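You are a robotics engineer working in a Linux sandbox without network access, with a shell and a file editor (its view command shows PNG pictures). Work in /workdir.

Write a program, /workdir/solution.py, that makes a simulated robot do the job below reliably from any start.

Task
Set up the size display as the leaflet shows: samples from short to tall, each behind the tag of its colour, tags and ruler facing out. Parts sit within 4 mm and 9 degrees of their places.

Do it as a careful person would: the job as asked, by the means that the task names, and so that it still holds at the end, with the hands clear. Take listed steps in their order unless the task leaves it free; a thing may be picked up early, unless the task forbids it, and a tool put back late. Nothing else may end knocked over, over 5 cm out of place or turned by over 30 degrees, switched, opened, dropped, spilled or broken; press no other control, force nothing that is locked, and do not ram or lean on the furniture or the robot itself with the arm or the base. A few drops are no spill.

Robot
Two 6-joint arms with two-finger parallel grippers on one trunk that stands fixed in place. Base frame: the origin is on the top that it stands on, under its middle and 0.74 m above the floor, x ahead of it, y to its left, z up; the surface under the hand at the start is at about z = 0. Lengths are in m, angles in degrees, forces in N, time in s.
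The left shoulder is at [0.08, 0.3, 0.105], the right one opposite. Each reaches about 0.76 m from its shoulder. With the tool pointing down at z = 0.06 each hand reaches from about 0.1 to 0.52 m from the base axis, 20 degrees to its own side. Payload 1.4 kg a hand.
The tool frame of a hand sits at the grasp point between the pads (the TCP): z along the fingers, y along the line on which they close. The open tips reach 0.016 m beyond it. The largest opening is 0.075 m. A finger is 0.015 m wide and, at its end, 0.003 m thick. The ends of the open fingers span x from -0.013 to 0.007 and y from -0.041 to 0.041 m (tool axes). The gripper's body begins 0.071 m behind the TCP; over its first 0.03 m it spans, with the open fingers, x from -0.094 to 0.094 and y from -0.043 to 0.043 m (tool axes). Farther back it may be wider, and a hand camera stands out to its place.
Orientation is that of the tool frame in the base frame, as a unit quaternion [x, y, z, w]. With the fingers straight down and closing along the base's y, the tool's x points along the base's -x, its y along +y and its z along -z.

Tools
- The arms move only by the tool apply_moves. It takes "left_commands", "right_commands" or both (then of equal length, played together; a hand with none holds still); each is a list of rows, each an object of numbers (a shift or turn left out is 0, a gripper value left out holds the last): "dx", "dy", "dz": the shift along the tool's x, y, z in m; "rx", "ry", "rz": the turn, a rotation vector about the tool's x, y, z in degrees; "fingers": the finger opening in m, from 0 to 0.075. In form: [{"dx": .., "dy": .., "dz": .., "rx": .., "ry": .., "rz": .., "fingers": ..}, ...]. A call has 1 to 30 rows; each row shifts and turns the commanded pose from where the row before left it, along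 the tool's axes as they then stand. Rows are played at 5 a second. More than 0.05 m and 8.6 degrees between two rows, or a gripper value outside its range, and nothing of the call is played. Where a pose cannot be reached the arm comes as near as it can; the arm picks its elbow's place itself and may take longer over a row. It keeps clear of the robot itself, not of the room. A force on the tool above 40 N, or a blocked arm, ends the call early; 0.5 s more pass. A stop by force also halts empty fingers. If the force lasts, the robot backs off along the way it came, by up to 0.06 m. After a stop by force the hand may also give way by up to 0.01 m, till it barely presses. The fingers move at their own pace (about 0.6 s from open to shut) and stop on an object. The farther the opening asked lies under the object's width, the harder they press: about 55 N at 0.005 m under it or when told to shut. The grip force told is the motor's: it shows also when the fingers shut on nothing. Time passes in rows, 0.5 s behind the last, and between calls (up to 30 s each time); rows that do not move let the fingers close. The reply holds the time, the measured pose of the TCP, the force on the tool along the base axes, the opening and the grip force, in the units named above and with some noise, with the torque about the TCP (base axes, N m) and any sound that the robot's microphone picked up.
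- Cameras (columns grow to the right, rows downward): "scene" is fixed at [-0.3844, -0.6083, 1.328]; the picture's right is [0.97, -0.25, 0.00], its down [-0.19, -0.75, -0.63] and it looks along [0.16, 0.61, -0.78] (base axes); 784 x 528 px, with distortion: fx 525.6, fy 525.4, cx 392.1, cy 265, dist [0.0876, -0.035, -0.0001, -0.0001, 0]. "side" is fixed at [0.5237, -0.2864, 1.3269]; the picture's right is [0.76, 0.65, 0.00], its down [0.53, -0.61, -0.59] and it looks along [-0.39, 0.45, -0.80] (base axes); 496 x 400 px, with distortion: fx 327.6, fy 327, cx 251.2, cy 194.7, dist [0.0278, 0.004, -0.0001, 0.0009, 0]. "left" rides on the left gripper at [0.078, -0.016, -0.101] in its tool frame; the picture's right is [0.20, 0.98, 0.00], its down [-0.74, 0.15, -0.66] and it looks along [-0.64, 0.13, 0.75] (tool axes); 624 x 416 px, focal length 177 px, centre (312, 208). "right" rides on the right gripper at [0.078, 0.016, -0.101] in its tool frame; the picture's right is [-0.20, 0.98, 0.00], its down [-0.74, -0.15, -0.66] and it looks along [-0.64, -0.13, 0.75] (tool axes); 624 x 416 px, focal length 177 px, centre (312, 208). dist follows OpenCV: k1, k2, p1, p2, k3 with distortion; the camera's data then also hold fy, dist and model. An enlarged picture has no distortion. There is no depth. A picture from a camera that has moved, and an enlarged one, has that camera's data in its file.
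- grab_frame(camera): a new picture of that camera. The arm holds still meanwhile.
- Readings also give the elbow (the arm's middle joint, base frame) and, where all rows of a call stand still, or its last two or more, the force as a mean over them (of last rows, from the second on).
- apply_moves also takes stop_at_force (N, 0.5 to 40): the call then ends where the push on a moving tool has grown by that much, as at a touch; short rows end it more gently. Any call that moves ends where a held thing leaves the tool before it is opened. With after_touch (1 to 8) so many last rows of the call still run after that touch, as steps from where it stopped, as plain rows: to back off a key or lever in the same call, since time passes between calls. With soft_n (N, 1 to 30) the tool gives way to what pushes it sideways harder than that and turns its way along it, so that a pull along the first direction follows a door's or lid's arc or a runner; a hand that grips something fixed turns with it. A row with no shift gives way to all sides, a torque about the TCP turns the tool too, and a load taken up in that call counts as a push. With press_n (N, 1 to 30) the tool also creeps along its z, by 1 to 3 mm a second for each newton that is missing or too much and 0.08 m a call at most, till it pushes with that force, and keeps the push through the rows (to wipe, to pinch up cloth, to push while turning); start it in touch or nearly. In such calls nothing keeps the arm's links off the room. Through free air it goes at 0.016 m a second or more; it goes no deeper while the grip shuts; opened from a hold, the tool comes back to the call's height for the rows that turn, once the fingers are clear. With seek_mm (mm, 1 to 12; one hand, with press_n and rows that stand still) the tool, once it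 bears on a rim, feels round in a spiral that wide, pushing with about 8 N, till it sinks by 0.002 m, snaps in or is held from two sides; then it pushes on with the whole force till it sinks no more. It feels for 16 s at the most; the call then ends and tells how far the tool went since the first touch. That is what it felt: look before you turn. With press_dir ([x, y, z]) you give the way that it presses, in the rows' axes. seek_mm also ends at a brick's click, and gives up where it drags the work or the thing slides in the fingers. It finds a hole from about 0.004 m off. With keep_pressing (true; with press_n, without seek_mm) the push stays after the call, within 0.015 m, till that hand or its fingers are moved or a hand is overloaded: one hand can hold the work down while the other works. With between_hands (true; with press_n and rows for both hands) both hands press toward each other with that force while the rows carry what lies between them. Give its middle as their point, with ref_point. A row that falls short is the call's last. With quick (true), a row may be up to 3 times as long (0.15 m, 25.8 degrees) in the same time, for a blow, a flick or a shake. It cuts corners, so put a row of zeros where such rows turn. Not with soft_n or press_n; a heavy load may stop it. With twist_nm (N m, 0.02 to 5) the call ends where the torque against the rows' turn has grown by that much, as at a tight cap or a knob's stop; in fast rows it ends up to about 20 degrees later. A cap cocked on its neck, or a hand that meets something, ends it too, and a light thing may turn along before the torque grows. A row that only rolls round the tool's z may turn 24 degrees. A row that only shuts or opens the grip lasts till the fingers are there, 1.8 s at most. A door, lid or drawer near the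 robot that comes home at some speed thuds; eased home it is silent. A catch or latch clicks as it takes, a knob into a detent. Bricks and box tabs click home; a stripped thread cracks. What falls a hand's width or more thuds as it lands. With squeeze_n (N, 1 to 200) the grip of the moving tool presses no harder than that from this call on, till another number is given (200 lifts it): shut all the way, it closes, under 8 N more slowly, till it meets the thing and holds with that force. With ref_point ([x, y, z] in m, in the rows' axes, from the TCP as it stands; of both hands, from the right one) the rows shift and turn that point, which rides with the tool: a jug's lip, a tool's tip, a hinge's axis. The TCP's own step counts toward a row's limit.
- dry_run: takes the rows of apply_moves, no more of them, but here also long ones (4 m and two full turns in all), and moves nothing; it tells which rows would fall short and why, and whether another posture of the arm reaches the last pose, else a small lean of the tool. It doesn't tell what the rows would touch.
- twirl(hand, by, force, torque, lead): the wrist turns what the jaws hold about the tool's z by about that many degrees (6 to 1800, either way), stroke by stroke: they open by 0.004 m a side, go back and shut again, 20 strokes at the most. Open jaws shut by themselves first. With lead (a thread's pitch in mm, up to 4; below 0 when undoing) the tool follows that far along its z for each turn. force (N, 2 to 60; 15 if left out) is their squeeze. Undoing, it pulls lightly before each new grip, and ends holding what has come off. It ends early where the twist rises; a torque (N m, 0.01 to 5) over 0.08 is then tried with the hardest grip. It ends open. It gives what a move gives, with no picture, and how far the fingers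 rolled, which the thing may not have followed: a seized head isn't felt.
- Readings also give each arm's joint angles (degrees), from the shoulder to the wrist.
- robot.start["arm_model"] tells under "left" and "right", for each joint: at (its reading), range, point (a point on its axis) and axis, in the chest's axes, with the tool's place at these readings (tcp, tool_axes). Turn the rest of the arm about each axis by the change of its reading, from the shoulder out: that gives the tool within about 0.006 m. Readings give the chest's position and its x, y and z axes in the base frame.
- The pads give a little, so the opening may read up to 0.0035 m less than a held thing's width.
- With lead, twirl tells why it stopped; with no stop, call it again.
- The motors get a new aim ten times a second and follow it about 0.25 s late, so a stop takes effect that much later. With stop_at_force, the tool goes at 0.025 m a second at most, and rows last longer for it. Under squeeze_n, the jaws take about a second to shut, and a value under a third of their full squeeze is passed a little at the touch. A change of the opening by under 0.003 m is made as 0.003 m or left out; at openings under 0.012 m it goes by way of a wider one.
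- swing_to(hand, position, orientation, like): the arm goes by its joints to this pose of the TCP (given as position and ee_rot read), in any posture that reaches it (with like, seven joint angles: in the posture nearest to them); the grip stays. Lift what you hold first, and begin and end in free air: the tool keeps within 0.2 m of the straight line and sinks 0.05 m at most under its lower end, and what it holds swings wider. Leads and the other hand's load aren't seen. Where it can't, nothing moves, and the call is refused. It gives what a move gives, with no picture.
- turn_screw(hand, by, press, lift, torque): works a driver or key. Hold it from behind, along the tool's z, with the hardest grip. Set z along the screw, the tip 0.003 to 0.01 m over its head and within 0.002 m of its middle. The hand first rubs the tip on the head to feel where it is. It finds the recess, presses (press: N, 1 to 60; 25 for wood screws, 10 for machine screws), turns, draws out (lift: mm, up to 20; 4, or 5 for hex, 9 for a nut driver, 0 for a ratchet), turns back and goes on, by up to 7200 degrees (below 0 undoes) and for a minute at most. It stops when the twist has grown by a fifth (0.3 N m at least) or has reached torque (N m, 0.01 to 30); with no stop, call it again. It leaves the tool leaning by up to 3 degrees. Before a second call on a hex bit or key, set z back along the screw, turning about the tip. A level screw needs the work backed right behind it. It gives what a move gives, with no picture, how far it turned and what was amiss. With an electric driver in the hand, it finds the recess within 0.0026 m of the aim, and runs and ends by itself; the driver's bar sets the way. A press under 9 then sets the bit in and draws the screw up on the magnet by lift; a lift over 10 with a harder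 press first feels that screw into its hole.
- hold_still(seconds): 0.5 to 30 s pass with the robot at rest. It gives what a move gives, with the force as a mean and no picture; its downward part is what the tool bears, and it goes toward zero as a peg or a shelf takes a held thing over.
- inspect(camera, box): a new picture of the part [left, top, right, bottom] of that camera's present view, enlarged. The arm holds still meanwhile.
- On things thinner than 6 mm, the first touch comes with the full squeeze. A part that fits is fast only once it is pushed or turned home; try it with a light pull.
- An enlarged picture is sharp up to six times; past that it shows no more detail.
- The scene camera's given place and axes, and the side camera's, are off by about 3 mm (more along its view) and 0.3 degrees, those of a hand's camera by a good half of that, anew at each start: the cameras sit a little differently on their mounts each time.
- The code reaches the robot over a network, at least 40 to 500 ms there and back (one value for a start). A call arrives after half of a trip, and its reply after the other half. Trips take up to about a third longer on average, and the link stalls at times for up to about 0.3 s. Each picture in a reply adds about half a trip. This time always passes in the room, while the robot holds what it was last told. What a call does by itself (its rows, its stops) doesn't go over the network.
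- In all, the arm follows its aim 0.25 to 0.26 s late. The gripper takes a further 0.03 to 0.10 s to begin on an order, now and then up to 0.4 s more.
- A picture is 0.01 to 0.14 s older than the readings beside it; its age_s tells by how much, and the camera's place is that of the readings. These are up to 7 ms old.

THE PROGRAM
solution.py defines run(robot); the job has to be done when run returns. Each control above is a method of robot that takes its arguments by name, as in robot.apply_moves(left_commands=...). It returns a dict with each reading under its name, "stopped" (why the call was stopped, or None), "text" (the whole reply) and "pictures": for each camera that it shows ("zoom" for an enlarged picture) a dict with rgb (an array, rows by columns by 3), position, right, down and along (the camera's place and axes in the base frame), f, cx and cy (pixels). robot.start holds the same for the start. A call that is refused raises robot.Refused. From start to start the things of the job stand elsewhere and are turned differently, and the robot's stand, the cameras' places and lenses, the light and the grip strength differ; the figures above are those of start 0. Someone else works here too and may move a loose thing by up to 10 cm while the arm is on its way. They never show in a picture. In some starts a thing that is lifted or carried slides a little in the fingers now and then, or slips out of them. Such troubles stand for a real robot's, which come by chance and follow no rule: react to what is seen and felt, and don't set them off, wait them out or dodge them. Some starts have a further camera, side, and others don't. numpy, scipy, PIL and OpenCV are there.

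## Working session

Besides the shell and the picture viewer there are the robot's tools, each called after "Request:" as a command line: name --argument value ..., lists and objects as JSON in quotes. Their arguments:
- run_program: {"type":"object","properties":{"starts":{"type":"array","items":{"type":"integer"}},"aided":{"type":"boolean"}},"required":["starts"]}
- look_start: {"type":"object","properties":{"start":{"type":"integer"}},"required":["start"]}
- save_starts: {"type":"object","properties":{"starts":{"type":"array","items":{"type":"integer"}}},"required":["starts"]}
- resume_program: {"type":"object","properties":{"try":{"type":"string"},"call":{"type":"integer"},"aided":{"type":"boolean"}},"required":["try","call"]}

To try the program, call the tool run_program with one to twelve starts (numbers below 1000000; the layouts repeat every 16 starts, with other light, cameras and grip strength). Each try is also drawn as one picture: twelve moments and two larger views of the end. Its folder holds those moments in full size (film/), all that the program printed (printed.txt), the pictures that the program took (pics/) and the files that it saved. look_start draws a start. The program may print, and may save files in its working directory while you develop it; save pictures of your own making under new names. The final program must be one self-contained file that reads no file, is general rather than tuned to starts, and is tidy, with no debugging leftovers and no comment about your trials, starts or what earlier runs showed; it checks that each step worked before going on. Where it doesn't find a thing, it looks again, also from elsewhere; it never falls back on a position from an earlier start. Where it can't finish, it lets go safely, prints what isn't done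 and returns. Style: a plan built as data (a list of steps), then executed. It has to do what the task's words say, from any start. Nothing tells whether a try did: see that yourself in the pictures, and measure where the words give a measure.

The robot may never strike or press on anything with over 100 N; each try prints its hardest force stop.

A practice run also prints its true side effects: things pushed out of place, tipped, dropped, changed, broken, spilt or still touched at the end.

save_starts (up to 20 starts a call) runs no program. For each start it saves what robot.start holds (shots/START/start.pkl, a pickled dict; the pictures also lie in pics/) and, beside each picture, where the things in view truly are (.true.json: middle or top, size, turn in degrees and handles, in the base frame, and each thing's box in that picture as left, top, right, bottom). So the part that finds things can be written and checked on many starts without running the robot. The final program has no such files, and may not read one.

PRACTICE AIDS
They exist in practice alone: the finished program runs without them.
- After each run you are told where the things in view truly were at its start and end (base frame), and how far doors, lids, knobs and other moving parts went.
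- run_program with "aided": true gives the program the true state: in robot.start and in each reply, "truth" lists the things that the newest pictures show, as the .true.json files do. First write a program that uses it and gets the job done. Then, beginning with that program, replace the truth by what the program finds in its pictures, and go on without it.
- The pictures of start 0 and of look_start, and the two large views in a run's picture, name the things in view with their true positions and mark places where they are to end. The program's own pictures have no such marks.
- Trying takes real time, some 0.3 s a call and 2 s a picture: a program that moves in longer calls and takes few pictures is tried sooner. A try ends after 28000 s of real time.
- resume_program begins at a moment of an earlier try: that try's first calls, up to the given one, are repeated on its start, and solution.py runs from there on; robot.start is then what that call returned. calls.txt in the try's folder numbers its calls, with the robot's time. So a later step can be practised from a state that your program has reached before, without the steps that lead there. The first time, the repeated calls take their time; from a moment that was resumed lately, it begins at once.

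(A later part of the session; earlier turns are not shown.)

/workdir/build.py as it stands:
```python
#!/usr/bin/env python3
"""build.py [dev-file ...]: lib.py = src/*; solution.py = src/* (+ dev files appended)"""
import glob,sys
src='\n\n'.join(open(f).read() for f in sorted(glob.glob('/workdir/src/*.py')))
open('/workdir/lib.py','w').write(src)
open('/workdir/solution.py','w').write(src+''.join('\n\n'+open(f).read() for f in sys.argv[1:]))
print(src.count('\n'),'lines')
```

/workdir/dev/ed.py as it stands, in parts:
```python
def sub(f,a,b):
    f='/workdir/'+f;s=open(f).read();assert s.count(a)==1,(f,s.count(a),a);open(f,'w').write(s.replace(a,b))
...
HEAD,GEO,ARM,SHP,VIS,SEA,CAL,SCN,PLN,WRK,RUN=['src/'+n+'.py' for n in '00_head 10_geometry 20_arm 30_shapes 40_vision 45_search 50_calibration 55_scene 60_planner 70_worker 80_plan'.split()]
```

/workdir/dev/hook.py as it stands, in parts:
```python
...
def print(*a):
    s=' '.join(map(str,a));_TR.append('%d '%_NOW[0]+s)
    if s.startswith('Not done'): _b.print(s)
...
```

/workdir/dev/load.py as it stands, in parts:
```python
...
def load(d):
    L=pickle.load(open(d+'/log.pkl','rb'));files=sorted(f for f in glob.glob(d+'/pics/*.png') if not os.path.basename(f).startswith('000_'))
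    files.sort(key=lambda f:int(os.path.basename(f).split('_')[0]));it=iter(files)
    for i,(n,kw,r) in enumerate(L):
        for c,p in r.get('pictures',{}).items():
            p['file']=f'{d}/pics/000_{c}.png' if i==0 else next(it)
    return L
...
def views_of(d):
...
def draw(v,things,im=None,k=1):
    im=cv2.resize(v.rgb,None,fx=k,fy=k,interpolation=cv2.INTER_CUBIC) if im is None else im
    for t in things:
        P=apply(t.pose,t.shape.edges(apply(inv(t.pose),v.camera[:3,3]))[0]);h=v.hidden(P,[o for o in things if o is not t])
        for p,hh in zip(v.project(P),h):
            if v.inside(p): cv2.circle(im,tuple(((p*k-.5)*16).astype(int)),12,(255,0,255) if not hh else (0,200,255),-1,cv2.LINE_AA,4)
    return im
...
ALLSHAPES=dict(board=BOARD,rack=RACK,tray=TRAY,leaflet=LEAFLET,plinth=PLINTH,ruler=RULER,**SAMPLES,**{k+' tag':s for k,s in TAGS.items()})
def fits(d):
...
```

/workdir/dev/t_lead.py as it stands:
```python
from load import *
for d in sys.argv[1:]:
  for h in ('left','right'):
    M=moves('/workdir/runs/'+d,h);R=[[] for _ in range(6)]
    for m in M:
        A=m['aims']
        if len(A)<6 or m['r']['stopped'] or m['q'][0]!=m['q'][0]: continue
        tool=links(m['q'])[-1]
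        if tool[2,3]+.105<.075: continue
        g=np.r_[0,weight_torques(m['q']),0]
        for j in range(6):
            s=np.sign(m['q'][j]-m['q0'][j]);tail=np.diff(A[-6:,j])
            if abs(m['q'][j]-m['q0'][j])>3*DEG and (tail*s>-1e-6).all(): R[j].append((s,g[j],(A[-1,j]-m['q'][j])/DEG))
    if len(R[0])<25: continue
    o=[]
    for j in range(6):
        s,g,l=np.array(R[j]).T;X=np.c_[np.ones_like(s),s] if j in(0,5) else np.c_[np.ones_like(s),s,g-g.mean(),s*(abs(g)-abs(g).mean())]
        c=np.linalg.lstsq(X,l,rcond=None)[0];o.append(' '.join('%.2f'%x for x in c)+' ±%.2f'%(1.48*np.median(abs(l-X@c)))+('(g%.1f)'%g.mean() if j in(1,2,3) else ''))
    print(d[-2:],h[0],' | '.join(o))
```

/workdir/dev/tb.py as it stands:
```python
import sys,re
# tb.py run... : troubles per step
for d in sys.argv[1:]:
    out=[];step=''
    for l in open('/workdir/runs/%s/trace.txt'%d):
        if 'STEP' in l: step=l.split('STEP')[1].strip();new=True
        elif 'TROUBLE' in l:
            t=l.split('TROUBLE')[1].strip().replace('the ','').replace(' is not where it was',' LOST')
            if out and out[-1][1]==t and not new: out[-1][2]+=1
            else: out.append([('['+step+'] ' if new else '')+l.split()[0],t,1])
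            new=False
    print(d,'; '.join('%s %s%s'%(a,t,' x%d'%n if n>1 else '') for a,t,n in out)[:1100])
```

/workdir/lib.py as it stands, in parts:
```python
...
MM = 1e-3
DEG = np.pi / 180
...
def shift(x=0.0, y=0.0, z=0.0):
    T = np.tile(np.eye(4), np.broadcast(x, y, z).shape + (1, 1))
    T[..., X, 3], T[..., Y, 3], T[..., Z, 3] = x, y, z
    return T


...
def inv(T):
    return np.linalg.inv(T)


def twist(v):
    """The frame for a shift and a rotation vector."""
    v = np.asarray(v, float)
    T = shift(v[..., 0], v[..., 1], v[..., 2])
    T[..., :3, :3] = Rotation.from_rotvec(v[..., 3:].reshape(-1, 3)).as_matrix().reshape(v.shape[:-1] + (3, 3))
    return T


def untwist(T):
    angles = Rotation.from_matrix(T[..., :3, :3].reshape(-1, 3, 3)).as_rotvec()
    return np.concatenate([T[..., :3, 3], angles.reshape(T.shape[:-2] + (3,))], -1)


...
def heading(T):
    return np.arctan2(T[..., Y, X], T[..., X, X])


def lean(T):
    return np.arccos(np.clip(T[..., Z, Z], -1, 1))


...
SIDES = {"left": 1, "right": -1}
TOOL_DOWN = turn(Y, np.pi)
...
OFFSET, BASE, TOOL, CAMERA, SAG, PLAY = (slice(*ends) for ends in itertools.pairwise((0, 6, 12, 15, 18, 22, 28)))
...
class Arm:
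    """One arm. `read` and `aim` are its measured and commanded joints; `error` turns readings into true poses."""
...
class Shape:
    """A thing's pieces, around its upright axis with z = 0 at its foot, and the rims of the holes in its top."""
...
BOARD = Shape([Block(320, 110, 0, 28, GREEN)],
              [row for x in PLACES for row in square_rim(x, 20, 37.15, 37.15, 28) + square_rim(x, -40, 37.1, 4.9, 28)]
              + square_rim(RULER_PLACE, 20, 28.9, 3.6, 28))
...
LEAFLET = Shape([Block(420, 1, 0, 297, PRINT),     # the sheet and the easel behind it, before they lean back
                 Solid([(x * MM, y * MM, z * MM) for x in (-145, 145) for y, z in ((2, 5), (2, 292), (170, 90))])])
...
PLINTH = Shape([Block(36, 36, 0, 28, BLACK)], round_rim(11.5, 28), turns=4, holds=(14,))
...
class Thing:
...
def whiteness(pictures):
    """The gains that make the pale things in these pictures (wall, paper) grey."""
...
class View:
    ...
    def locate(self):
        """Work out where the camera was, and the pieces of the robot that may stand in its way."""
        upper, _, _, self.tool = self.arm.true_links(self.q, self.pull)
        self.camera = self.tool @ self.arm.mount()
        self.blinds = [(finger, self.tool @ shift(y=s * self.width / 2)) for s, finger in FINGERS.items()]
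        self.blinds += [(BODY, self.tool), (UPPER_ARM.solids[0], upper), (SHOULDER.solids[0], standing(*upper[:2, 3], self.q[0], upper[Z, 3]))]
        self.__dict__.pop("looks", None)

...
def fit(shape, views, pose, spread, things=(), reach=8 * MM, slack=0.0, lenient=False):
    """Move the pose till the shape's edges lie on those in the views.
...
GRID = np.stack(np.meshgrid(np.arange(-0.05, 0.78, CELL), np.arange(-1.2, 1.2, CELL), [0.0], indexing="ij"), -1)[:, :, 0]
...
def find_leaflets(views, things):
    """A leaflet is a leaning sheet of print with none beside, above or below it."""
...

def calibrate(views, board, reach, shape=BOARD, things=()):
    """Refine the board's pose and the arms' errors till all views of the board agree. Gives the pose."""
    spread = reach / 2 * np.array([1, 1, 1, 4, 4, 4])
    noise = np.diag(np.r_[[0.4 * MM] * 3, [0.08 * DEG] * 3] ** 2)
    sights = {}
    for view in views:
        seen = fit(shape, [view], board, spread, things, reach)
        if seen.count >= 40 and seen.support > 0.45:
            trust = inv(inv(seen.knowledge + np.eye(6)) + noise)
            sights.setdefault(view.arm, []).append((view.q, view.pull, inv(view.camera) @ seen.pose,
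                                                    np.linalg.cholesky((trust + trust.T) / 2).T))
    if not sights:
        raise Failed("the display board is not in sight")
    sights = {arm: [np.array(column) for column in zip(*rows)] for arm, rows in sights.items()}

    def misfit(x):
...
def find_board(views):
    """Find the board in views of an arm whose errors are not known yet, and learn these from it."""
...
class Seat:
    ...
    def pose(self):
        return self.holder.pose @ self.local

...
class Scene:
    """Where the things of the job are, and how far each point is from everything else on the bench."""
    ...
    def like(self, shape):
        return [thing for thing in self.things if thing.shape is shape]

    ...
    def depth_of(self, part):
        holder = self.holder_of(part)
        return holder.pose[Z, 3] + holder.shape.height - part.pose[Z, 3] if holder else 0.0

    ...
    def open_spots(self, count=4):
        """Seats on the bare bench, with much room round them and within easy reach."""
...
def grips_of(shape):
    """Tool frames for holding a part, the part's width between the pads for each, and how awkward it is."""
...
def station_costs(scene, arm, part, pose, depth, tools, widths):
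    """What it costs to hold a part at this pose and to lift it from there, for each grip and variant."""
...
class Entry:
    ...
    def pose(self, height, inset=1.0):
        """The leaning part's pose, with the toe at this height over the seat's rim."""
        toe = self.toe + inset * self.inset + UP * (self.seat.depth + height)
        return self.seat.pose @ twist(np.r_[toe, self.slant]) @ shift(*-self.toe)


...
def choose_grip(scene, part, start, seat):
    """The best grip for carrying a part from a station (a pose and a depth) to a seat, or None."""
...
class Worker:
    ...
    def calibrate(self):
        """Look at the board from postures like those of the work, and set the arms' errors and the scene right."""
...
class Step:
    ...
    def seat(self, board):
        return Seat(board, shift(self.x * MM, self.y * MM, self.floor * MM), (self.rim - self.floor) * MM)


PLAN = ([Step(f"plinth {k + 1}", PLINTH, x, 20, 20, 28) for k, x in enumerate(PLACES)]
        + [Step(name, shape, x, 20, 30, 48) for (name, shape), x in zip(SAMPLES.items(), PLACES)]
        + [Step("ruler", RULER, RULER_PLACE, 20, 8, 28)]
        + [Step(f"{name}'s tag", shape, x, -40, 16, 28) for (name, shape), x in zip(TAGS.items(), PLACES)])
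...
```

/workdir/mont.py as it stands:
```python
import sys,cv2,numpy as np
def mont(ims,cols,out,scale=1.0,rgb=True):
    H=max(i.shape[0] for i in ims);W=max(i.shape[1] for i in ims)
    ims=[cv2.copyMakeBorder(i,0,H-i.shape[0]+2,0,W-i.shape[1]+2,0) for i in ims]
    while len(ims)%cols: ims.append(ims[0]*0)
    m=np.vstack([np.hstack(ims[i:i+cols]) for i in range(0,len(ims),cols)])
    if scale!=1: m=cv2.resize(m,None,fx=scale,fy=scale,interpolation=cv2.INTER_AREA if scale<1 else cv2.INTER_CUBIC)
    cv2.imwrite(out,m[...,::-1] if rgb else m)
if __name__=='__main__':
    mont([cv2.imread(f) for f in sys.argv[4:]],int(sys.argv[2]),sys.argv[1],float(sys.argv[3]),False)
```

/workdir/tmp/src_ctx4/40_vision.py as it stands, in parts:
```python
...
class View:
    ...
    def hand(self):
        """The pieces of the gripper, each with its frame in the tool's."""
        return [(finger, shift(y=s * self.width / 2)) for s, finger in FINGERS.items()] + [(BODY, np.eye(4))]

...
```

```bash
cd /workdir/dev; export OMP_NUM_THREADS=1; sed -i "s/cmd\[h\]=cmd\[h\]@twist(\[row.get(k,0)\*u for k,u in zip((\"dx\",\"dy\",\"dz\",\"rx\",\"ry\",\"rz\"),(1,1,1,DEG,DEG,DEG))\])/cmd[h]=cmd[h]@rowT(row)/; s/cmd=cmd@twist(\[row.get(k,0)\*u for k,u in zip((\"dx\",\"dy\",\"dz\",\"rx\",\"ry\",\"rz\"),(1,1,1,DEG,DEG,DEG))\])/cmd=cmd@rowT(row)/" load.py; cat >> load.py <<'E'
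def rowT(row): return twist([round(row.get(k,0),n)*u for k,u,n in zip(("dx","dy","dz","rx","ry","rz"),(1,1,1,DEG,DEG,DEG),(4,4,4,2,2,2))])
E
grep -c rowT load.py; python3 t_lead.py 018_start82 018_start83 018_start85 018_start86 018_start88 018_start91 017_start64 017_start73; python3 tb.py 018_start91 | cut -c1-200 | head -30
```

```text
3
82 l -0.04 0.20 ±0.16 | 0.01 0.71 -0.01 0.05 ±0.14(g5.2) | -0.21 0.58 -0.08 0.31 ±0.25(g4.5) | 0.07 0.75 0.01 -0.15 ±0.25(g0.3) | 0.07 0.69 0.50 1.14 ±0.24 | 0.05 0.43 ±0.20
82 r -0.01 0.22 ±0.15 | -0.21 0.63 -0.03 0.05 ±0.16(g5.6) | 0.06 0.42 0.09 0.19 ±0.30(g4.5) | -0.10 0.34 -0.24 -0.08 ±0.37(g0.4) | -0.04 0.51 0.35 0.65 ±0.20 | -0.01 0.39 ±0.18
83 l -0.00 0.28 ±0.18 | -0.10 0.39 0.01 0.10 ±0.15(g2.8) | -0.07 0.54 -0.11 0.08 ±0.16(g4.3) | 0.04 0.61 -0.04 0.06 ±0.18(g0.2) | -0.03 0.57 1.20 1.65 ±0.18 | 0.03 0.41 ±0.19
83 r -0.87 1.15 ±0.38 | -0.34 0.72 -0.03 0.10 ±0.40(g3.4) | -0.01 0.53 0.01 -0.15 ±0.21(g4.4) | -0.04 0.40 -0.22 -0.01 ±0.19(g0.3) | 0.27 1.07 4.91 5.94 ±0.25 | -0.41 0.89 ±0.72
85 l 0.03 0.25 ±0.11 | -0.13 0.56 -0.02 0.08 ±0.16(g5.0) | -0.08 0.49 0.15 0.02 ±0.35(g4.5) | 0.06 0.63 0.08 0.01 ±0.23(g0.4) | 0.12 0.94 2.94 3.32 ±0.29 | -0.02 0.45 ±0.22
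85 r -0.08 0.20 ±0.15 | -0.12 0.59 -0.04 0.07 ±0.20(g5.4) | -0.03 0.54 0.28 -0.04 ±0.24(g4.5) | 0.03 0.66 0.08 0.27 ±0.33(g0.4) | 0.10 1.31 6.18 6.54 ±0.23 | 0.09 0.33 ±0.20
86 l -0.04 0.27 ±0.13 | -0.09 0.63 -0.01 0.09 ±0.27(g5.2) | -0.13 0.48 -0.10 0.22 ±0.27(g4.5) | 0.13 0.72 0.20 0.45 ±0.22(g0.2) | -0.00 0.58 -0.21 -0.67 ±0.18 | 0.03 0.46 ±0.22
88 l -0.01 0.21 ±0.15 | -0.11 0.70 -0.00 0.09 ±0.16(g5.7) | -0.10 0.51 -0.05 0.20 ±0.24(g4.4) | 0.12 0.61 -0.15 0.06 ±0.27(g0.2) | 0.02 0.75 1.31 2.04 ±0.26 | -0.06 0.46 ±0.19
91 l -0.04 0.23 ±0.11 | -0.15 0.69 -0.03 0.07 ±0.14(g5.7) | -0.07 0.51 0.05 0.24 ±0.19(g4.5) | 0.04 0.57 -0.13 -0.04 ±0.16(g0.5) | 0.11 0.77 2.45 3.26 ±0.20 | -0.05 0.50 ±0.17
91 r -0.03 0.12 ±0.21 | 0.01 0.71 0.02 0.13 ±0.23(g5.4) | -0.32 0.58 0.03 0.20 ±0.27(g4.6) | 0.31 0.78 -1.02 -0.45 ±0.45(g0.5) | -0.02 0.56 0.17 1.00 ±0.30 | 0.04 0.33 ±0.15
64 l 0.05 0.24 ±0.16 | 0.01 0.64 0.00 0.03 ±0.22(g4.3) | -0.06 0.64 -0.43 0.15 ±0.25(g4.5) | -0.02 0.78 0.20 -0.89 ±0.50(g0.3) | -0.10 0.96 1.30 -0.45 ±0.47 | -0.03 0.42 ±0.21
64 r -0.03 0.22 ±0.11 | -0.17 0.57 0.01 0.05 ±0.13(g4.6) | 0.17 0.43 0.15 -0.17 ±0.22(g4.4) | -0.20 0.52 -0.21 -0.05 ±0.27(g0.4) | 0.05 0.28 -2.01 -1.04 ±0.18 | -0.04 0.39 ±0.21
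73 l 0.04 0.25 ±0.12 | -0.09 0.80 -0.01 0.08 ±0.21(g5.9) | -0.04 0.55 0.20 0.15 ±0.28(g4.6) | 0.31 0.89 0.05 -0.03 ±0.59(g0.3) | 0.18 1.67 7.31 8.46 ±0.41 | 0.05 0.47 ±0.23
018_start91 [plinth 3] 248 plinth missed its seat; [pill capsule] 391 pill capsule missed its seat x5; 476 pill capsule did not go in; 498 pill capsule LOST; [match case] 542 match case missed its sea
```

```bash
cd /workdir/dev; cat t_re.py t_cb.py ed.py; cat t_why4.py; cat ../tmp/all.txt | tail -n +6
```

```text
from load import *
import time
# t_re.py run : rebuild the scene from the survey + calibration pictures of a run
def rebuild(d,upto=None):
    arms,V,T=views_of(d);W=V[:84]
    for h,a in arms.items(): a.gains=whiteness([v.rgb for v in W if v.arm is a and v.f<200])
    t=time.time();b=find_board(W);t1=time.time();S=Scene(list(arms.values()),W,b);t2=time.time()
    n=84
    L=pickle.load(open(d+'/trace.txt','rb')) if 0 else None
    W=V[:upto or 98];things=S.others(S.board);pose=calibrate(W,S.board.pose,10*MM,things=things);pose=calibrate(W,pose,4*MM,things=things);t3=time.time()
    S=Scene(list(arms.values()),W,pose);print('times',t1-t,t2-t1,t3-t2,time.time()-t3)
    return S,V,T
if __name__=='__main__':
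    S,V,T=rebuild('/workdir/runs/'+sys.argv[1],int(sys.argv[2]) if len(sys.argv)>2 else None)
    for t in S.things+S.doubts:
        if t.shape is PLINTH: print(t in S.things,t.pose[:3,3])
    pickle.dump(({a.hand:a.error for a in S.arms},[(t.name,t.pose) for t in S.things]),open('/workdir/tmp/re.pkl','wb'))
from load import *
import lib
d='/workdir/runs/'+sys.argv[1]
arms,V,T=views_of(d);W=V[:84];n=int(sys.argv[2]) if len(sys.argv)>2 else 98
for h,a in arms.items(): a.gains=whiteness([v.rgb for v in W if v.arm is a and v.f<200]);print(h,a.gains)
_c=lib.calibrate
def rep(tag,views,b):
    print(tag,'board',b[:2,3].round(3),round(heading(b)/DEG,1))
    for h,a in arms.items():
        F=[fit(BOARD,[v],b,[1e-5]*6,reach=2*MM) for v in views if v.arm is a]
        print('  ',h,(a.error[OFFSET]/DEG).round(1),(a.error[BASE]/U).round(1),(a.error[TOOL]/MM).round(1),' '.join('%d/%d'%(f.count,f.support*100) for f in F if f.count>25))
def cal(views,board,reach,shape=BOARD,things=()):
    if reach==12*MM: rep('aligned',views,board)
    b=_c(views,board,reach,shape,things);rep('cal %g'%reach,views,b);return b
lib.calibrate=cal
print([t for t in T if t['name']=='display board'][0])
b=find_board(W);b=cal(V[:n],b,10*MM);b=cal(V[:n],b,4*MM)
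ims=[draw(v,[Thing('b',BOARD,b)]) for v in V[84:n]];ims=[cv2.resize(i,(312,208)) for i in ims]
while len(ims)%4: ims.append(ims[0]*0)
cv2.imwrite('/workdir/tmp/a.png',np.vstack([np.hstack(ims[i:i+4]) for i in range(0,len(ims),4)])[...,::-1])
def sub(f,a,b):
    f='/workdir/'+f;s=open(f).read();assert s.count(a)==1,(f,s.count(a),a);open(f,'w').write(s.replace(a,b))
def between(f,a,b,new):
    f='/workdir/'+f;s=open(f).read();assert s.count(a)==1,(f,s.count(a),a);i=s.index(a);j=s.index(b,i+1) if b else len(s);open(f,'w').write(s[:i]+new+s[j:])
HEAD,GEO,ARM,SHP,VIS,SEA,CAL,SCN,PLN,WRK,RUN=['src/'+n+'.py' for n in '00_head 10_geometry 20_arm 30_shapes 40_vision 45_search 50_calibration 55_scene 60_planner 70_worker 80_plan'.split()]
from load import *
n=int(sys.argv[1])
S=pickle.load(open(f'/workdir/tmp/fake{n}.pkl','rb'));B=S.board
for a in S.arms: a.read=a.parked=raised(60*a.side)
for t in S.things: t.shape={'board':BOARD}.get(t.name) or ALLSHAPES[t.name]
tools,widths,awk=grips_of(PLINTH);a=S.arms[0]
for p in S.like(PLINTH):
    c=station_costs(S,a,p,p.pose,0,tools,widths)
    print(p.pose[:3,3],[(k*8-80,round(x,1)) for k,x in enumerate(c.min(1)) if np.isfinite(x)],[ (lambda g:g and round(g.cost,1))(choose_grip(S,p,(p.pose,0),s.seat(B))) for s in PLAN[:5]])
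017_start64 pli 40,60,72,89,84/28 key 70/3 pil 83/36 mat 90/22 mon 82/17 pen 78/26 rack 1 leaf 3 19s
```

```bash
cd /workdir/dev; export OMP_NUM_THREADS=1; cat > t_88.py <<'E'
from load import *
d='/workdir/runs/018_start88'
F=fits(d);f=[f for f in F if f['call']<=274][-1]
L=load(d)
class R: start=L[0][2]
arms=[Arm(R,h) for h in SIDES];arms[0].error=f['error']
print((f['error'][OFFSET]/DEG).round(1),(f['error'][BASE]/U).round(1))
S=Scene.__new__(Scene);S.arms=arms;S.things=[Thing(n,ALLSHAPES[n],P) for n,P in f['things']];S.board=S.like(BOARD)[0]
S.taken=np.zeros(GRID[::2,::2].shape[:2]+(50,),bool);S.taken[0,0,0]=True;S.clutter=np.ones(S.taken.shape,np.float32)
tools,widths,awk=grips_of(PLINTH);a=arms[0]
for p in S.like(PLINTH):
    c=station_costs(S,a,p,p.pose,S.depth_of(p),tools,widths)
    print(p.pose[:3,3],round(heading(p.pose)/DEG),[(round(lean(tools[k]@TOOL_DOWN)/DEG),round(x,1)) for k,x in enumerate(c.min(1)) if np.isfinite(x)],[ (lambda g:g and round(g.cost,1))(choose_grip(S,p,(p.pose,0),s.seat(S.board))) for s in PLAN[4:5]])
print([s.pose[:2,3] for s in S.open_spots()])
print([(t.name,t.pose[:3,3]) for t in S.like(LEAFLET)])
E
python3 t_88.py
```

```text
[-0.5  0.3 -0.1 -1.7  0.1 -1.3] [-0.3  0.6 -0.3 -0.2 -1.  -0. ]
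[0.39  0.801 0.   ] 68 [] [None]
[0.439 0.269 0.021] 86 [(40, np.float64(1.3)), (32, np.float64(0.7)), (24, np.float64(0.6)), (16, np.float64(0.5)), (8, np.float64(0.4)), (0, np.float64(0.4)), (8, np.float64(0.4)), (16, np.float64(0.4)), (24, np.float64(0.4)), (32, np.float64(0.4)), (40, np.float64(0.8)), (48, np.float64(2.0))] [np.float64(2.0)]
[0.443 0.322 0.021] 86 [(32, np.float64(0.9)), (24, np.float64(0.7)), (16, np.float64(0.5)), (8, np.float64(0.5)), (0, np.float64(0.5)), (8, np.float64(0.4)), (16, np.float64(0.4)), (24, np.float64(0.4)), (32, np.float64(0.4)), (40, np.float64(0.7)), (48, np.float64(1.2))] [np.float64(2.0)]
[0.446 0.375 0.021] 86 [(32, np.float64(1.2)), (24, np.float64(0.8)), (16, np.float64(0.5)), (8, np.float64(0.4)), (0, np.float64(0.4)), (8, np.float64(0.4)), (16, np.float64(0.4)), (24, np.float64(0.4)), (32, np.float64(0.4)), (40, np.float64(0.7)), (48, np.float64(1.8))] [np.float64(1.9)]
[array([0.34, 0.46]), array([0.34, 0.3 ]), array([0.17, 0.58]), array([0.19, 0.03])]
[('leaflet', array([ 0.549,  0.377, -0.   ])), ('leaflet', array([0.365, 0.975, 0.   ])), ('leaflet', array([ 0.546, -0.335,  0.   ]))]
```

```bash
cd /workdir/dev; export OMP_NUM_THREADS=1; cat > t_88b.py <<'E'
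from load import *
d='/workdir/runs/018_start88'
arms,V,T=views_of(d);E,b=pickle.load(open('/workdir/tmp/c_018_start88.pkl','rb'))
for h,a in arms.items(): a.error=E[h];a.gains=whiteness([v.rgb for v in V[:84] if v.arm is a and v.f<200])
V=V[:98]
for v in V: v.locate()
W=[v for v in V if v.f<200]
Lf=find_leaflets(W,[Thing('b',BOARD,b)]);print([(t.pose[:3,3],heading(t.pose)/DEG) for t in Lf])
ims=[draw(W[k],Lf) for k in (4,5,8,9)]
cv2.imwrite('/workdir/tmp/a.png',np.vstack([np.hstack(ims[:2]),np.hstack(ims[2:])])[...,::-1])
E
python3 t_88b.py
```

```text
[(array([ 0.548,  0.376, -0.   ]), np.float64(-90.54241077239114)), (array([0.364, 0.971, 0.   ]), np.float64(-90.30886553736447)), (array([ 0.545, -0.335,  0.   ]), np.float64(-90.11348971936752))]
```

View /workdir/tmp/a.png

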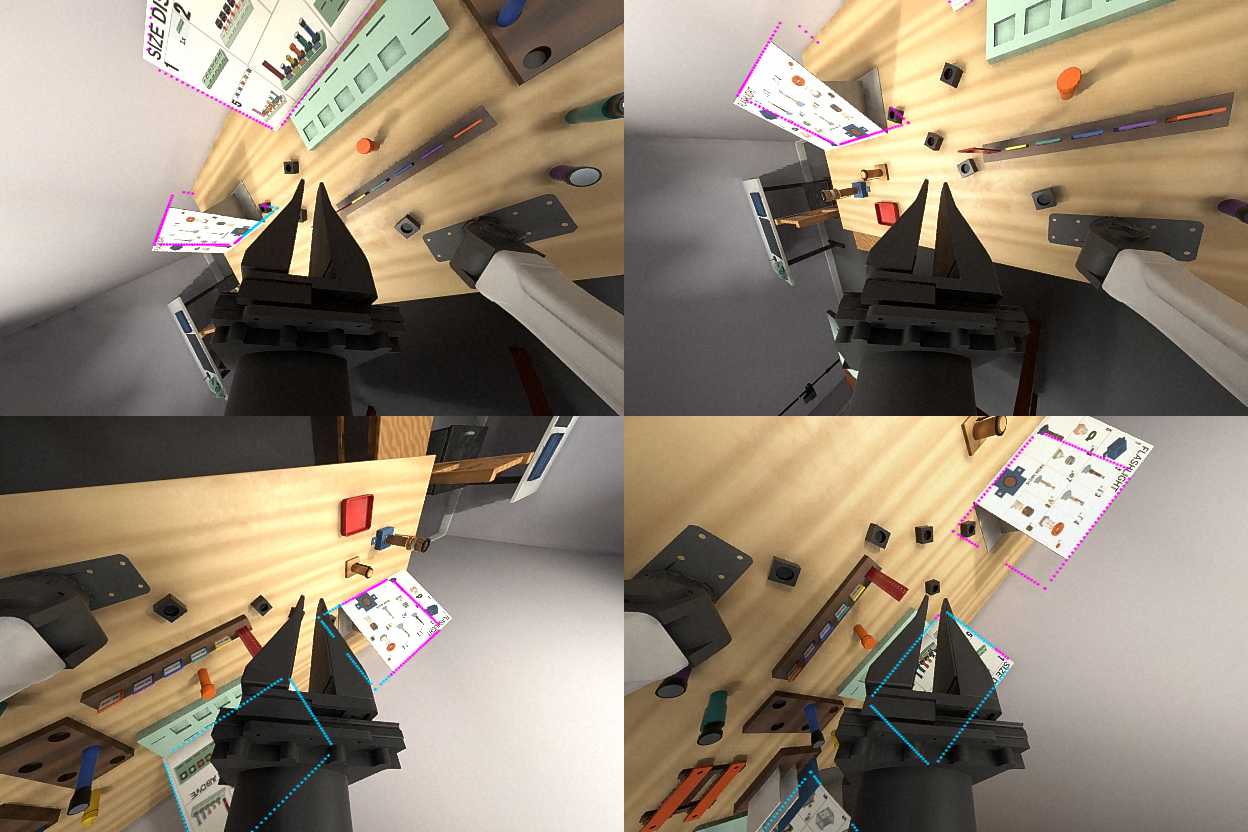

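```bash
cd /workdir/dev; export OMP_NUM_THREADS=1; time python3 t_cb.py 018_start83 | cut -c1-260; cat ../tmp/all.txt | tail -n +7
```

```text
left [0.932 1.018 1.058]
right [0.959 1.006 1.041]
{'name': 'display board', 'centre': [0.342, 0.284, 0.014], 'size': [0.32, 0.11, 0.028], 'yaw': 83.0, 'tilt': 0, 'foot_top_z': [0.0, 0.028]}
aligned board [0.341 0.269] 81.9
   left [ 0.4  1.4 -2.2  1.3 -3.3  0. ] [0. 0. 0. 0. 0. 0.] [0. 0. 0.] 61/76 42/59 176/78 160/73 89/26 31/12 58/35 36/12 68/20 40/11 154/78 57/29 40/74
   right [ 2.7 -2.7  1.6  1.7 -3.1 -1.2] [0. 0. 0. 0. 0. 0.] [0. 0. 0.] 58/21 35/17 58/17 54/16 96/28 111/33
cal 0.012 board [0.344 0.273] 81.9
   left [ 0.1  0.4  0.3  0.1 -2.5  0. ] [ 1.2 -2.4 -0.6 -0.  -0.9  0. ] [-2.  -0.1  0.3] 78/97 78/100 204/89 214/97 334/100 307/91 206/84 188/76 83/83 49/47 154/95 179/91 144/94 287/98 152/76 328/98 291/87 178/92 194/99 51/94 34/60
   right [ 1.3 -0.   0.   1.8 -2.5 -0.2] [-1.2  2.4  1.   0.9  0.6  0.1] [ 0.4 -2.6 -0.3] 144/54 96/51 169/50 153/45 86/25 107/32
cal 0.005 board [0.342 0.271] 81.8
   left [-0.1  0.2  0.4  0.2 -2.4  0. ] [ 0.9 -4.2  0.2  0.2 -0.8 -0. ] [-2.4  0.1  0.3] 79/98 79/100 203/89 213/96 329/98 305/91 207/85 211/85 84/84 72/69 154/95 179/91 144/92 28/59 285/98 164/82 325/97 303/90 184/95 193/98 52/96 54/96
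   right [ 1.2  0.1 -0.   2.1 -2.  -0.3] [-0.9  4.2  3.1  0.8  0.6  0.1] [ 1.7 -0.7 -0.3] 144/54 88/47 170/50 171/51 39/54 179/53 109/32
cal 0.01 board [0.341 0.263] 81.4
   left [-0.1 -1.1  0.7  0.5 -2.7 -0.3] [ -0.3 -10.4  11.4   0.3  -0.6  -0. ] [-6.1  0.5 11.6] 78/97 79/100 203/89 212/96 326/97 310/92 206/84 212/86 84/84 73/70 152/95 176/91 142/92 28/59 284/98 163/81 326/97 302/90 182/94 193/98 53/98 54/96 26/8 90/31 31/11
   right [-0.2  0.7 -1.2  4.  -1.   0.4] [ 0.3 10.4 -2.2  0.8  0.  -0. ] [-2.  -5.4  2.6] 145/54 106/56 171/51 174/52 47/66 195/58 145/43 33/10 51/20 89/33 29/11 41/16 104/47
cal 0.004 board [0.34  0.264] 81.6
   left [-0.3 -0.4  0.9 -0.3 -2.4  0.1] [ -0.5 -11.    5.9   0.3  -0.6  -0. ] [-3.7  0.1  3.8] 78/97 79/100 203/89 212/96 329/98 309/92 206/84 212/86 84/84 73/70 154/95 178/91 143/92 28/59 284/98 164/82 326/97 303/90 182/94 193/98 53/98 54/96 83/25 181/58 51/1
   right [-0.3  0.9 -1.4  4.1 -1.   0.5] [ 0.5 11.  -1.4  0.9  0.  -0. ] [-2.7 -4.4  3.1] 141/53 108/57 173/51 174/52 48/65 191/57 151/45 37/11 56/23 131/50 27/11 39/15 104/47
017_start65 pli 75,81,71,70,72/55 key 72/7 pil 92/28 mat 91/26 mon 80/6 pen 80/20 rack 1 leaf 3 17s
017_start70 pli 73,53,75,83,72/32 key 62/0 pil 82/38 mat 93/31 mon 76/5 pen 74/23 rack 1 leaf 2 18s
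017_start73 pli 65,50,67,47,72/36 key 60/0 pil 78/34 mat 77/24 mon 62/5 pen 75/18 rack 1 leaf 3 18s
real	0m22.726s
user	0m22.122s
sys	0m0.319s
```

View /workdir/tmp/a.png

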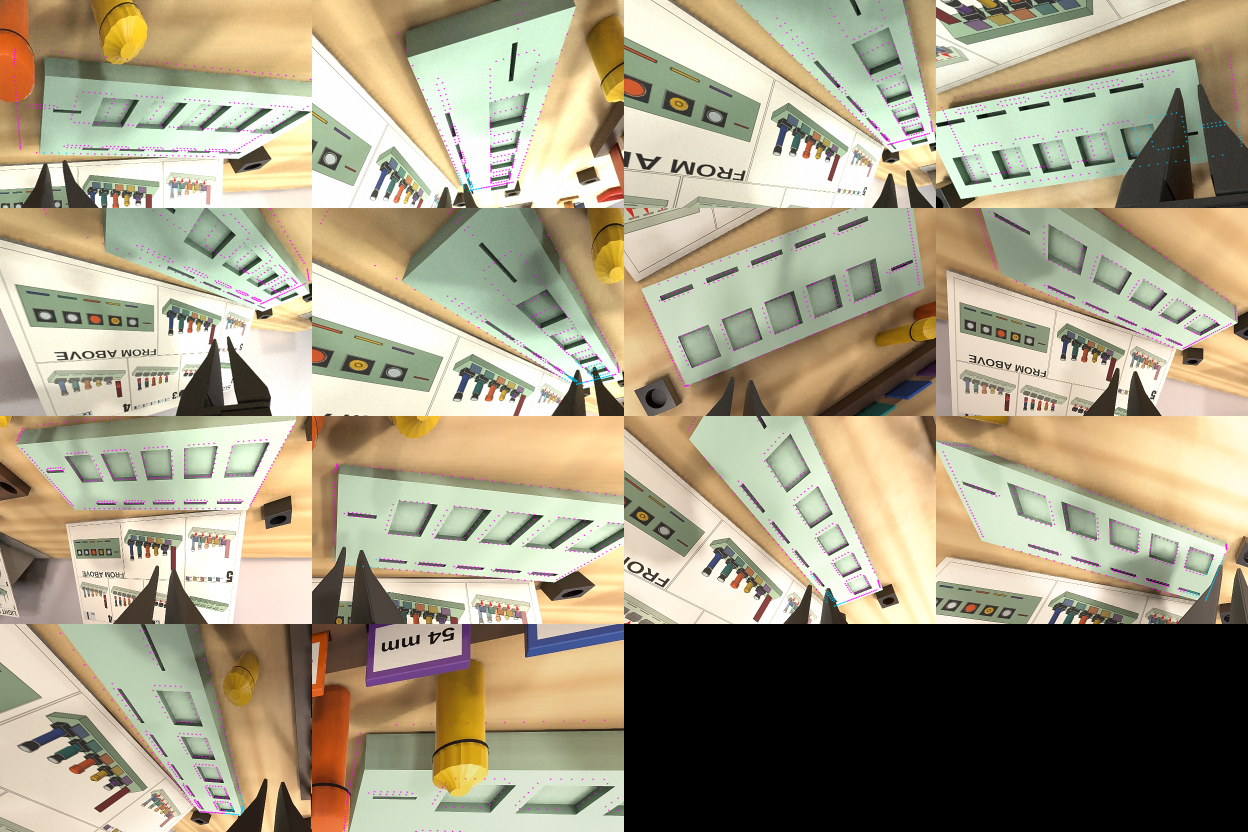

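```bash
cd /workdir/dev; export OMP_NUM_THREADS=1; cat > t_cb2.py <<'E'
from load import *
import lib,time
def nviews(d):
    c=[int(l.split()[0]) for l in open(d+'/trace.txt') if ' tray ' in l and 'see' not in l][-1];return sum(bool(r.get('pictures')) for _,_,r in load(d)[1:c+1])
def rep(tag,views,b,arms):
    print(tag,'board',b[:2,3].round(3),round(heading(b)/DEG,1))
    for h,a in arms.items():
        F=[(k,fit(BOARD,[v],b,[1e-5]*6,reach=2*MM)) for k,v in enumerate(views) if v.arm is a]
        print('  ',h[0],(a.error[OFFSET]/DEG).round(1),(a.error[BASE]/U).round(1),(a.error[TOOL]/MM).round(1),'far',' '.join('%d'%(f.support*100) for k,f in F if f.count>60 and k<84),'near',' '.join('%d'%(f.support*100) for k,f in F if k>=84))
if __name__=='__main__':
  for d in sys.argv[1:]:
    d='/workdir/runs/'+d;arms,V,T=views_of(d);V=V[:nviews(d)];W=V[:84]
    for h,a in arms.items(): a.gains=whiteness([v.rgb for v in W if v.arm is a and v.f<200])
    print([t['centre'] for t in T if t['name']=='display board'][0])
    b=find_board(W);rep('far',V,b,arms);t=time.time()
    for reach,shape in((35,Shape(BOARD.solids)),(10,BOARD),(4,BOARD)):
        b=calibrate(V,b,reach*MM,shape);rep('%d %.0fs'%(reach,time.time()-t),V,b,arms)
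E
python3 t_cb2.py 018_start83 | cut -c1-260
```

```text
[0.342, 0.284, 0.014]
far board [0.342 0.271] 81.8
   l [-0.1  0.2  0.4  0.2 -2.4  0. ] [ 0.9 -4.2  0.2  0.2 -0.8 -0. ] [-2.4  0.1  0.3] far 98 100 89 96 98 91 85 85 84 69 95 91 92 98 82 97 90 95 98 near 3 24 7 7 5 12 27
   r [ 1.2  0.1 -0.   2.1 -2.  -0.3] [-0.9  4.2  3.1  0.8  0.6  0.1] [ 1.7 -0.7 -0.3] far 54 47 50 51 53 32 near 12 11 22 10 12 23
35 2s board [0.343 0.271] 81.3
   l [-1.   0.3  0.7 -0.8 -2.   0.5] [-0.4 -2.2 -0.1  0.1 -1.2 -0.1] [-1.9 -1.1  0.4] far 97 100 90 96 100 94 82 33 84 80 94 98 83 97 89 89 79 near 69 82 57 68 48 58 100
   r [ 0.6 -0.4 -0.7  0.8 -1.7  0.1] [ 0.4  2.2 -9.2  0.1  0.7  0.1] [  1.8 -10.4  -4.1] far 58 56 82 84 43 29 near 14 12 44 13 25 24
10 5s board [0.34  0.267] 81.4
   l [-1.1  0.3  0.5 -0.3 -2.   0.5] [-0.6 -5.9 -0.5  0.2 -0.9 -0.1] [-1.9 -1.1  0.1] far 98 97 89 96 98 92 85 86 84 74 95 91 92 98 82 97 90 94 98 near 100 94 87 92 88 39 98
   r [ 0.3 -0.1 -0.4  2.6 -1.4 -0.2] [ 0.6  5.9 -8.   0.6  0.1  0. ] [-2.9 -9.  -5.4] far 75 81 83 91 52 39 near 8 20 52 17 13 42
4 9s board [0.34  0.269] 81.4
   l [-1.   0.3  0.5 -0.3 -2.   0.5] [-0.6 -4.5 -0.5  0.2 -0.9 -0.1] [-2.  -1.1  0.1] far 98 94 89 96 98 92 85 85 84 71 95 91 92 98 82 97 90 94 98 near 100 94 87 90 88 41 98
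   r [ 0.3 -0.3 -0.6  3.4 -1.4 -0.1] [ 0.6  4.5 -5.9  0.6  0.1  0. ] [-4.  -7.6 -0.1] far 75 83 83 93 54 37 near 9 28 55 12 17 49
```

```bash
cd /workdir/dev; export OMP_NUM_THREADS=1; cat > t_cb3.py <<'E'
from t_cb2 import *
d='/workdir/runs/'+sys.argv[1];arms,V,T=views_of(d);V=V[:nviews(d)];W=V[:84]
for h,a in arms.items(): a.gains=whiteness([v.rgb for v in W if v.arm is a and v.f<200])
b=find_board(W)
for v in V[84:]:
    t=time.time();F=[]
    for x,y,z in itertools.product((-36,-18,0,18,36),(-18,0,18),(-15,0,15)):
        F.append(fit(BOARD,[v],b@shift(x*MM,y*MM,z*MM),np.array([1,1,1,4,4,4])*7*MM,reach=12*MM))
    F.sort(key=lambda f:-f.count);f=F[0]
    g=fit(Shape(BOARD.solids),[v],b,np.array([1,1,1,2,2,2])*20*MM,reach=40*MM);g2=fit(BOARD,[v],g.pose,np.array([1,1,1,4,4,4])*5*MM,reach=10*MM)
    print(v.arm.hand[0],(v.q/DEG).round(),round(f.support,2),f.count,[k.count for k in F[1:6]],(untwist(inv(b)@f.pose)/U).round(1),'| block',round(g.support,2),(untwist(inv(b)@g.pose)/U).round(),round(g2.support,2),'%.1fs'%(time.time()-t))
E
python3 t_cb3.py 018_start83 | cut -c1-260
```

```text
r [ 66.  48.  37.  78. -19. -54.] 0.83 263 [262, 261, 236, 232, 184] [32.8  3.2 13.5 -0.1 -4.   0.5] | block 0.56 [ 34. -10.  -9.  -2.   2.  -2.] 0.31 1.5s
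r [54. 44. 46. 56. 16. 22.] 0.7 186 [148, 147, 140, 105, 82] [31.6  4.1 16.6 -0.1 -2.9  0.5] | block 0.39 [-7.  6. 10.  0. -0.  2.] 0.34 1.4s
r [63. 32. 59. 43.  7.  7.] 0.86 235 [235, 206, 205, 191, 176] [33.6 10.1 18.7  0.6 -3.4  0.6] | block 0.74 [26.  9. 17.  1. -2. -0.] 0.86 1.4s
r [ 70.  48.  47.  77. -26. 103.] 0.65 158 [152, 148, 146, 136, 132] [33.7  8.7 13.8  0.3 -2.1  0.4] | block 0.74 [-24.   8.  12.   0.  -3.   0.] 0.85 1.2s
r [ 67.  36.  62.  34. -17. -16.] 0.86 248 [198, 196, 135, 135, 134] [32.   5.4 19.2  0.8 -4.   0.2] | block 0.71 [-29.   4.  13.  -1.  -4.   0.] 0.79 1.2s
r [68. 52. 33. 60.  1.  0.] 0.94 203 [203, 166, 155, 125, 114] [31.7 11.1 13.2  0.7 -3.4  0.6] | block 0.65 [16. 10. 11.  0. -3.  1.] 0.48 1.3s
l [ 55.  -9. 127.  65. -29.  84.] 1.0 322 [322, 322, 322, 212, 211] [ 8.   9.4 -7.1  2.  -0.9 -0. ] | block 1.0 [ 8.  9. -7.  2. -1. -0.] 1.0 1.4s
l [-14. -35. 122.  58.  16.  19.] 0.95 293 [292, 292, 216, 188, 188] [21.6  3.2  1.6  0.3 -1.8  1.7] | block 0.92 [21.  2.  1.  1. -2.  2.] 0.95 1.4s
l [ 19. -21. 109.  65. -22. -38.] 0.87 271 [271, 271, 271, 271, 180] [24.2  5.5 -3.9  0.9 -2.   1.5] | block 0.65 [ 13.  -1. -12.   0.  -3.   1.] 0.58 1.4s
l [-32.   8. 103.  60.   4.  17.] 0.89 263 [263, 263, 262, 206, 149] [16.3 -0.9  5.5 -0.5 -1.5  0.6] | block 0.71 [15. -2.  3. -1.  0.  0.] 0.89 1.4s
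l [-6. -1. 89. 85.  8. 42.] 0.89 227 [227, 227, 227, 227, 193] [21.5  5.1  0.8  0.3 -1.9  0.8] | block 0.64 [14.  4. -2.  0.  0. -0.] 0.89 1.3s
l [ 26.  11.  87.  86.   5. -24.] 0.98 281 [280, 280, 280, 216, 216] [18.9 13.8 -4.9  1.9 -1.8  0.2] | block 0.98 [19. 13. -5.  2. -1. -0.] 0.98 1.4s
l [-30. -26. 122.  85.  18. 101.] 1.0 260 [256, 255, 212, 205, 154] [14.4  0.2  2.  -0.1 -1.6  0.4] | block 0.99 [17. -1.  1.  0. -1.  0.] 1.0 1.3s
```

```bash
cd /workdir/dev; export OMP_NUM_THREADS=1; cp -r ../src ../tmp/src_ctx5; python3 - <<'E'
from ed import *
sub(CAL,'''def calibrate(views, board, reach, shape=BOARD, things=()):
    """Refine the board's pose and the arms' errors till all views of the board agree. Gives the pose."""
''','''def calibrate(views, board, reach, shape=BOARD, things=(), unsure=()):
    """Refine the board's pose and the arms' errors till all views of the board agree. Gives the pose.

    In the unsure views, the board is sought in a wide space.
    """
    shifts = shift(*np.mgrid[-36:37:18, -18:19:18, -15:16:15].reshape(3, -1) * MM)
''')
sub(CAL,'''        seen = fit(shape, [view], board, spread, things, reach)
''','''        seen = max((fit(shape, [view], start, spread, things, reach) for start in (board @ shifts if view in unsure else [board])),
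                   key=lambda seen: seen.count)
''')
sub('dev/t_cb2.py','''    for reach,shape in((35,Shape(BOARD.solids)),(10,BOARD),(4,BOARD)):
        b=calibrate(V,b,reach*MM,shape);rep(''','''    for reach,u in((12,V[84:]),(8,()),(4,())):
        b=calibrate(V,b,reach*MM,unsure=u);rep(''')
E
cd ..; python3 build.py dev/hook.py; cd dev; python3 t_cb2.py 018_start83 | cut -c1-260;  cat ../tmp/all.txt | tail -n +10
```

```text
1752 lines
[0.342, 0.284, 0.014]
far board [0.342 0.271] 81.8
   l [-0.1  0.2  0.4  0.2 -2.4  0. ] [ 0.9 -4.2  0.2  0.2 -0.8 -0. ] [-2.4  0.1  0.3] far 98 100 89 96 98 91 85 85 84 69 95 91 92 98 82 97 90 95 98 near 3 24 7 7 5 12 27
   r [ 1.2  0.1 -0.   2.1 -2.  -0.3] [-0.9  4.2  3.1  0.8  0.6  0.1] [ 1.7 -0.7 -0.3] far 54 47 50 51 53 32 near 12 11 22 10 12 23
12 18s board [0.341 0.281] 82.6
   l [ 0.1  0.3  0.5 -0.3 -2.   0.5] [-0.4  1.4 -0.4  0.2 -0.9  0. ] [-1.9 -1.1  0.1] far 98 97 89 96 98 92 85 86 84 76 95 91 92 98 82 97 90 94 98 near 100 94 87 91 89 38 98
   r [-0.7  1.   0.1  1.8  0.2  1.7] [ 0.4 -1.4  8.7  0.7 -0.6 -0.1] [ 4.9  1.1 -1.8] far 54 48 43 25 41 34 near 18 67 85 14 58 91
8 21s board [0.341 0.281] 82.9
   l [ 0.3  0.3  0.5 -0.3 -2.   0.5] [-0.3  0.3 -0.5  0.2 -0.9  0. ] [-1.9 -1.1  0.1] far 98 97 89 96 98 92 85 86 84 75 95 91 92 98 82 97 90 94 98 near 100 94 87 91 88 38 98
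   r [-0.7  0.9 -0.3  2.6  0.2  1.9] [ 0.3 -0.3  3.8  0.5 -0.8 -0.1] [ 4.3  0.1 -2.5] far 53 48 42 27 53 43 near 21 67 84 33 67 91
4 25s board [0.341 0.281] 82.9
   l [ 0.3  0.3  0.5 -0.3 -2.   0.5] [-0.4 -0.1 -0.6  0.2 -0.9  0. ] [-2.  -1.1  0.1] far 98 96 89 96 98 92 85 85 84 71 95 91 92 98 82 97 90 94 98 near 100 94 87 90 88 41 97
   r [-0.8  0.6 -0.5  2.9  0.2  1.9] [ 0.4  0.1  1.8  0.5 -0.8 -0.1] [ 4.2 -0.1 -2.4] far 53 43 46 34 53 43 near 19 70 80 24 64 89
010_start32 pli 30,46,46,71,52/30 key 56/8 pil 90/34 mat 75/27 mon 78/18 pen 77/20 rack 1 leaf 3 16s
010_start33 pli 68,80,74,63,64/35 key 75/0 pil 89/37 mat 66/28 mon 59/31 pen 79/32 rack 1 leaf 3 17s
010_start34 pli 82,79,80,81,91/34 key 88/3 pil 93/27 mat 90/29 mon 82/5 pen 72/33 rack 1 leaf 3 16s
010_start35 pli 74,85,69,59,79/48 key 70/0 pil 87/42 mat 93/32 mon 68/29 pen 81/35 rack 1 leaf 3 18s
010_start37 pli 64,86,88,70,80/48 key 68/0 pil 90/39 mat 75/23 mon 81/24 pen 82/37 rack 1 leaf 3 18s
010_start38 pli 76,58,75,89,82/33 key 62/0 pil 87/38 mat 94/32 mon 83/12 pen 67/23 rack 1 leaf 3 16s
```

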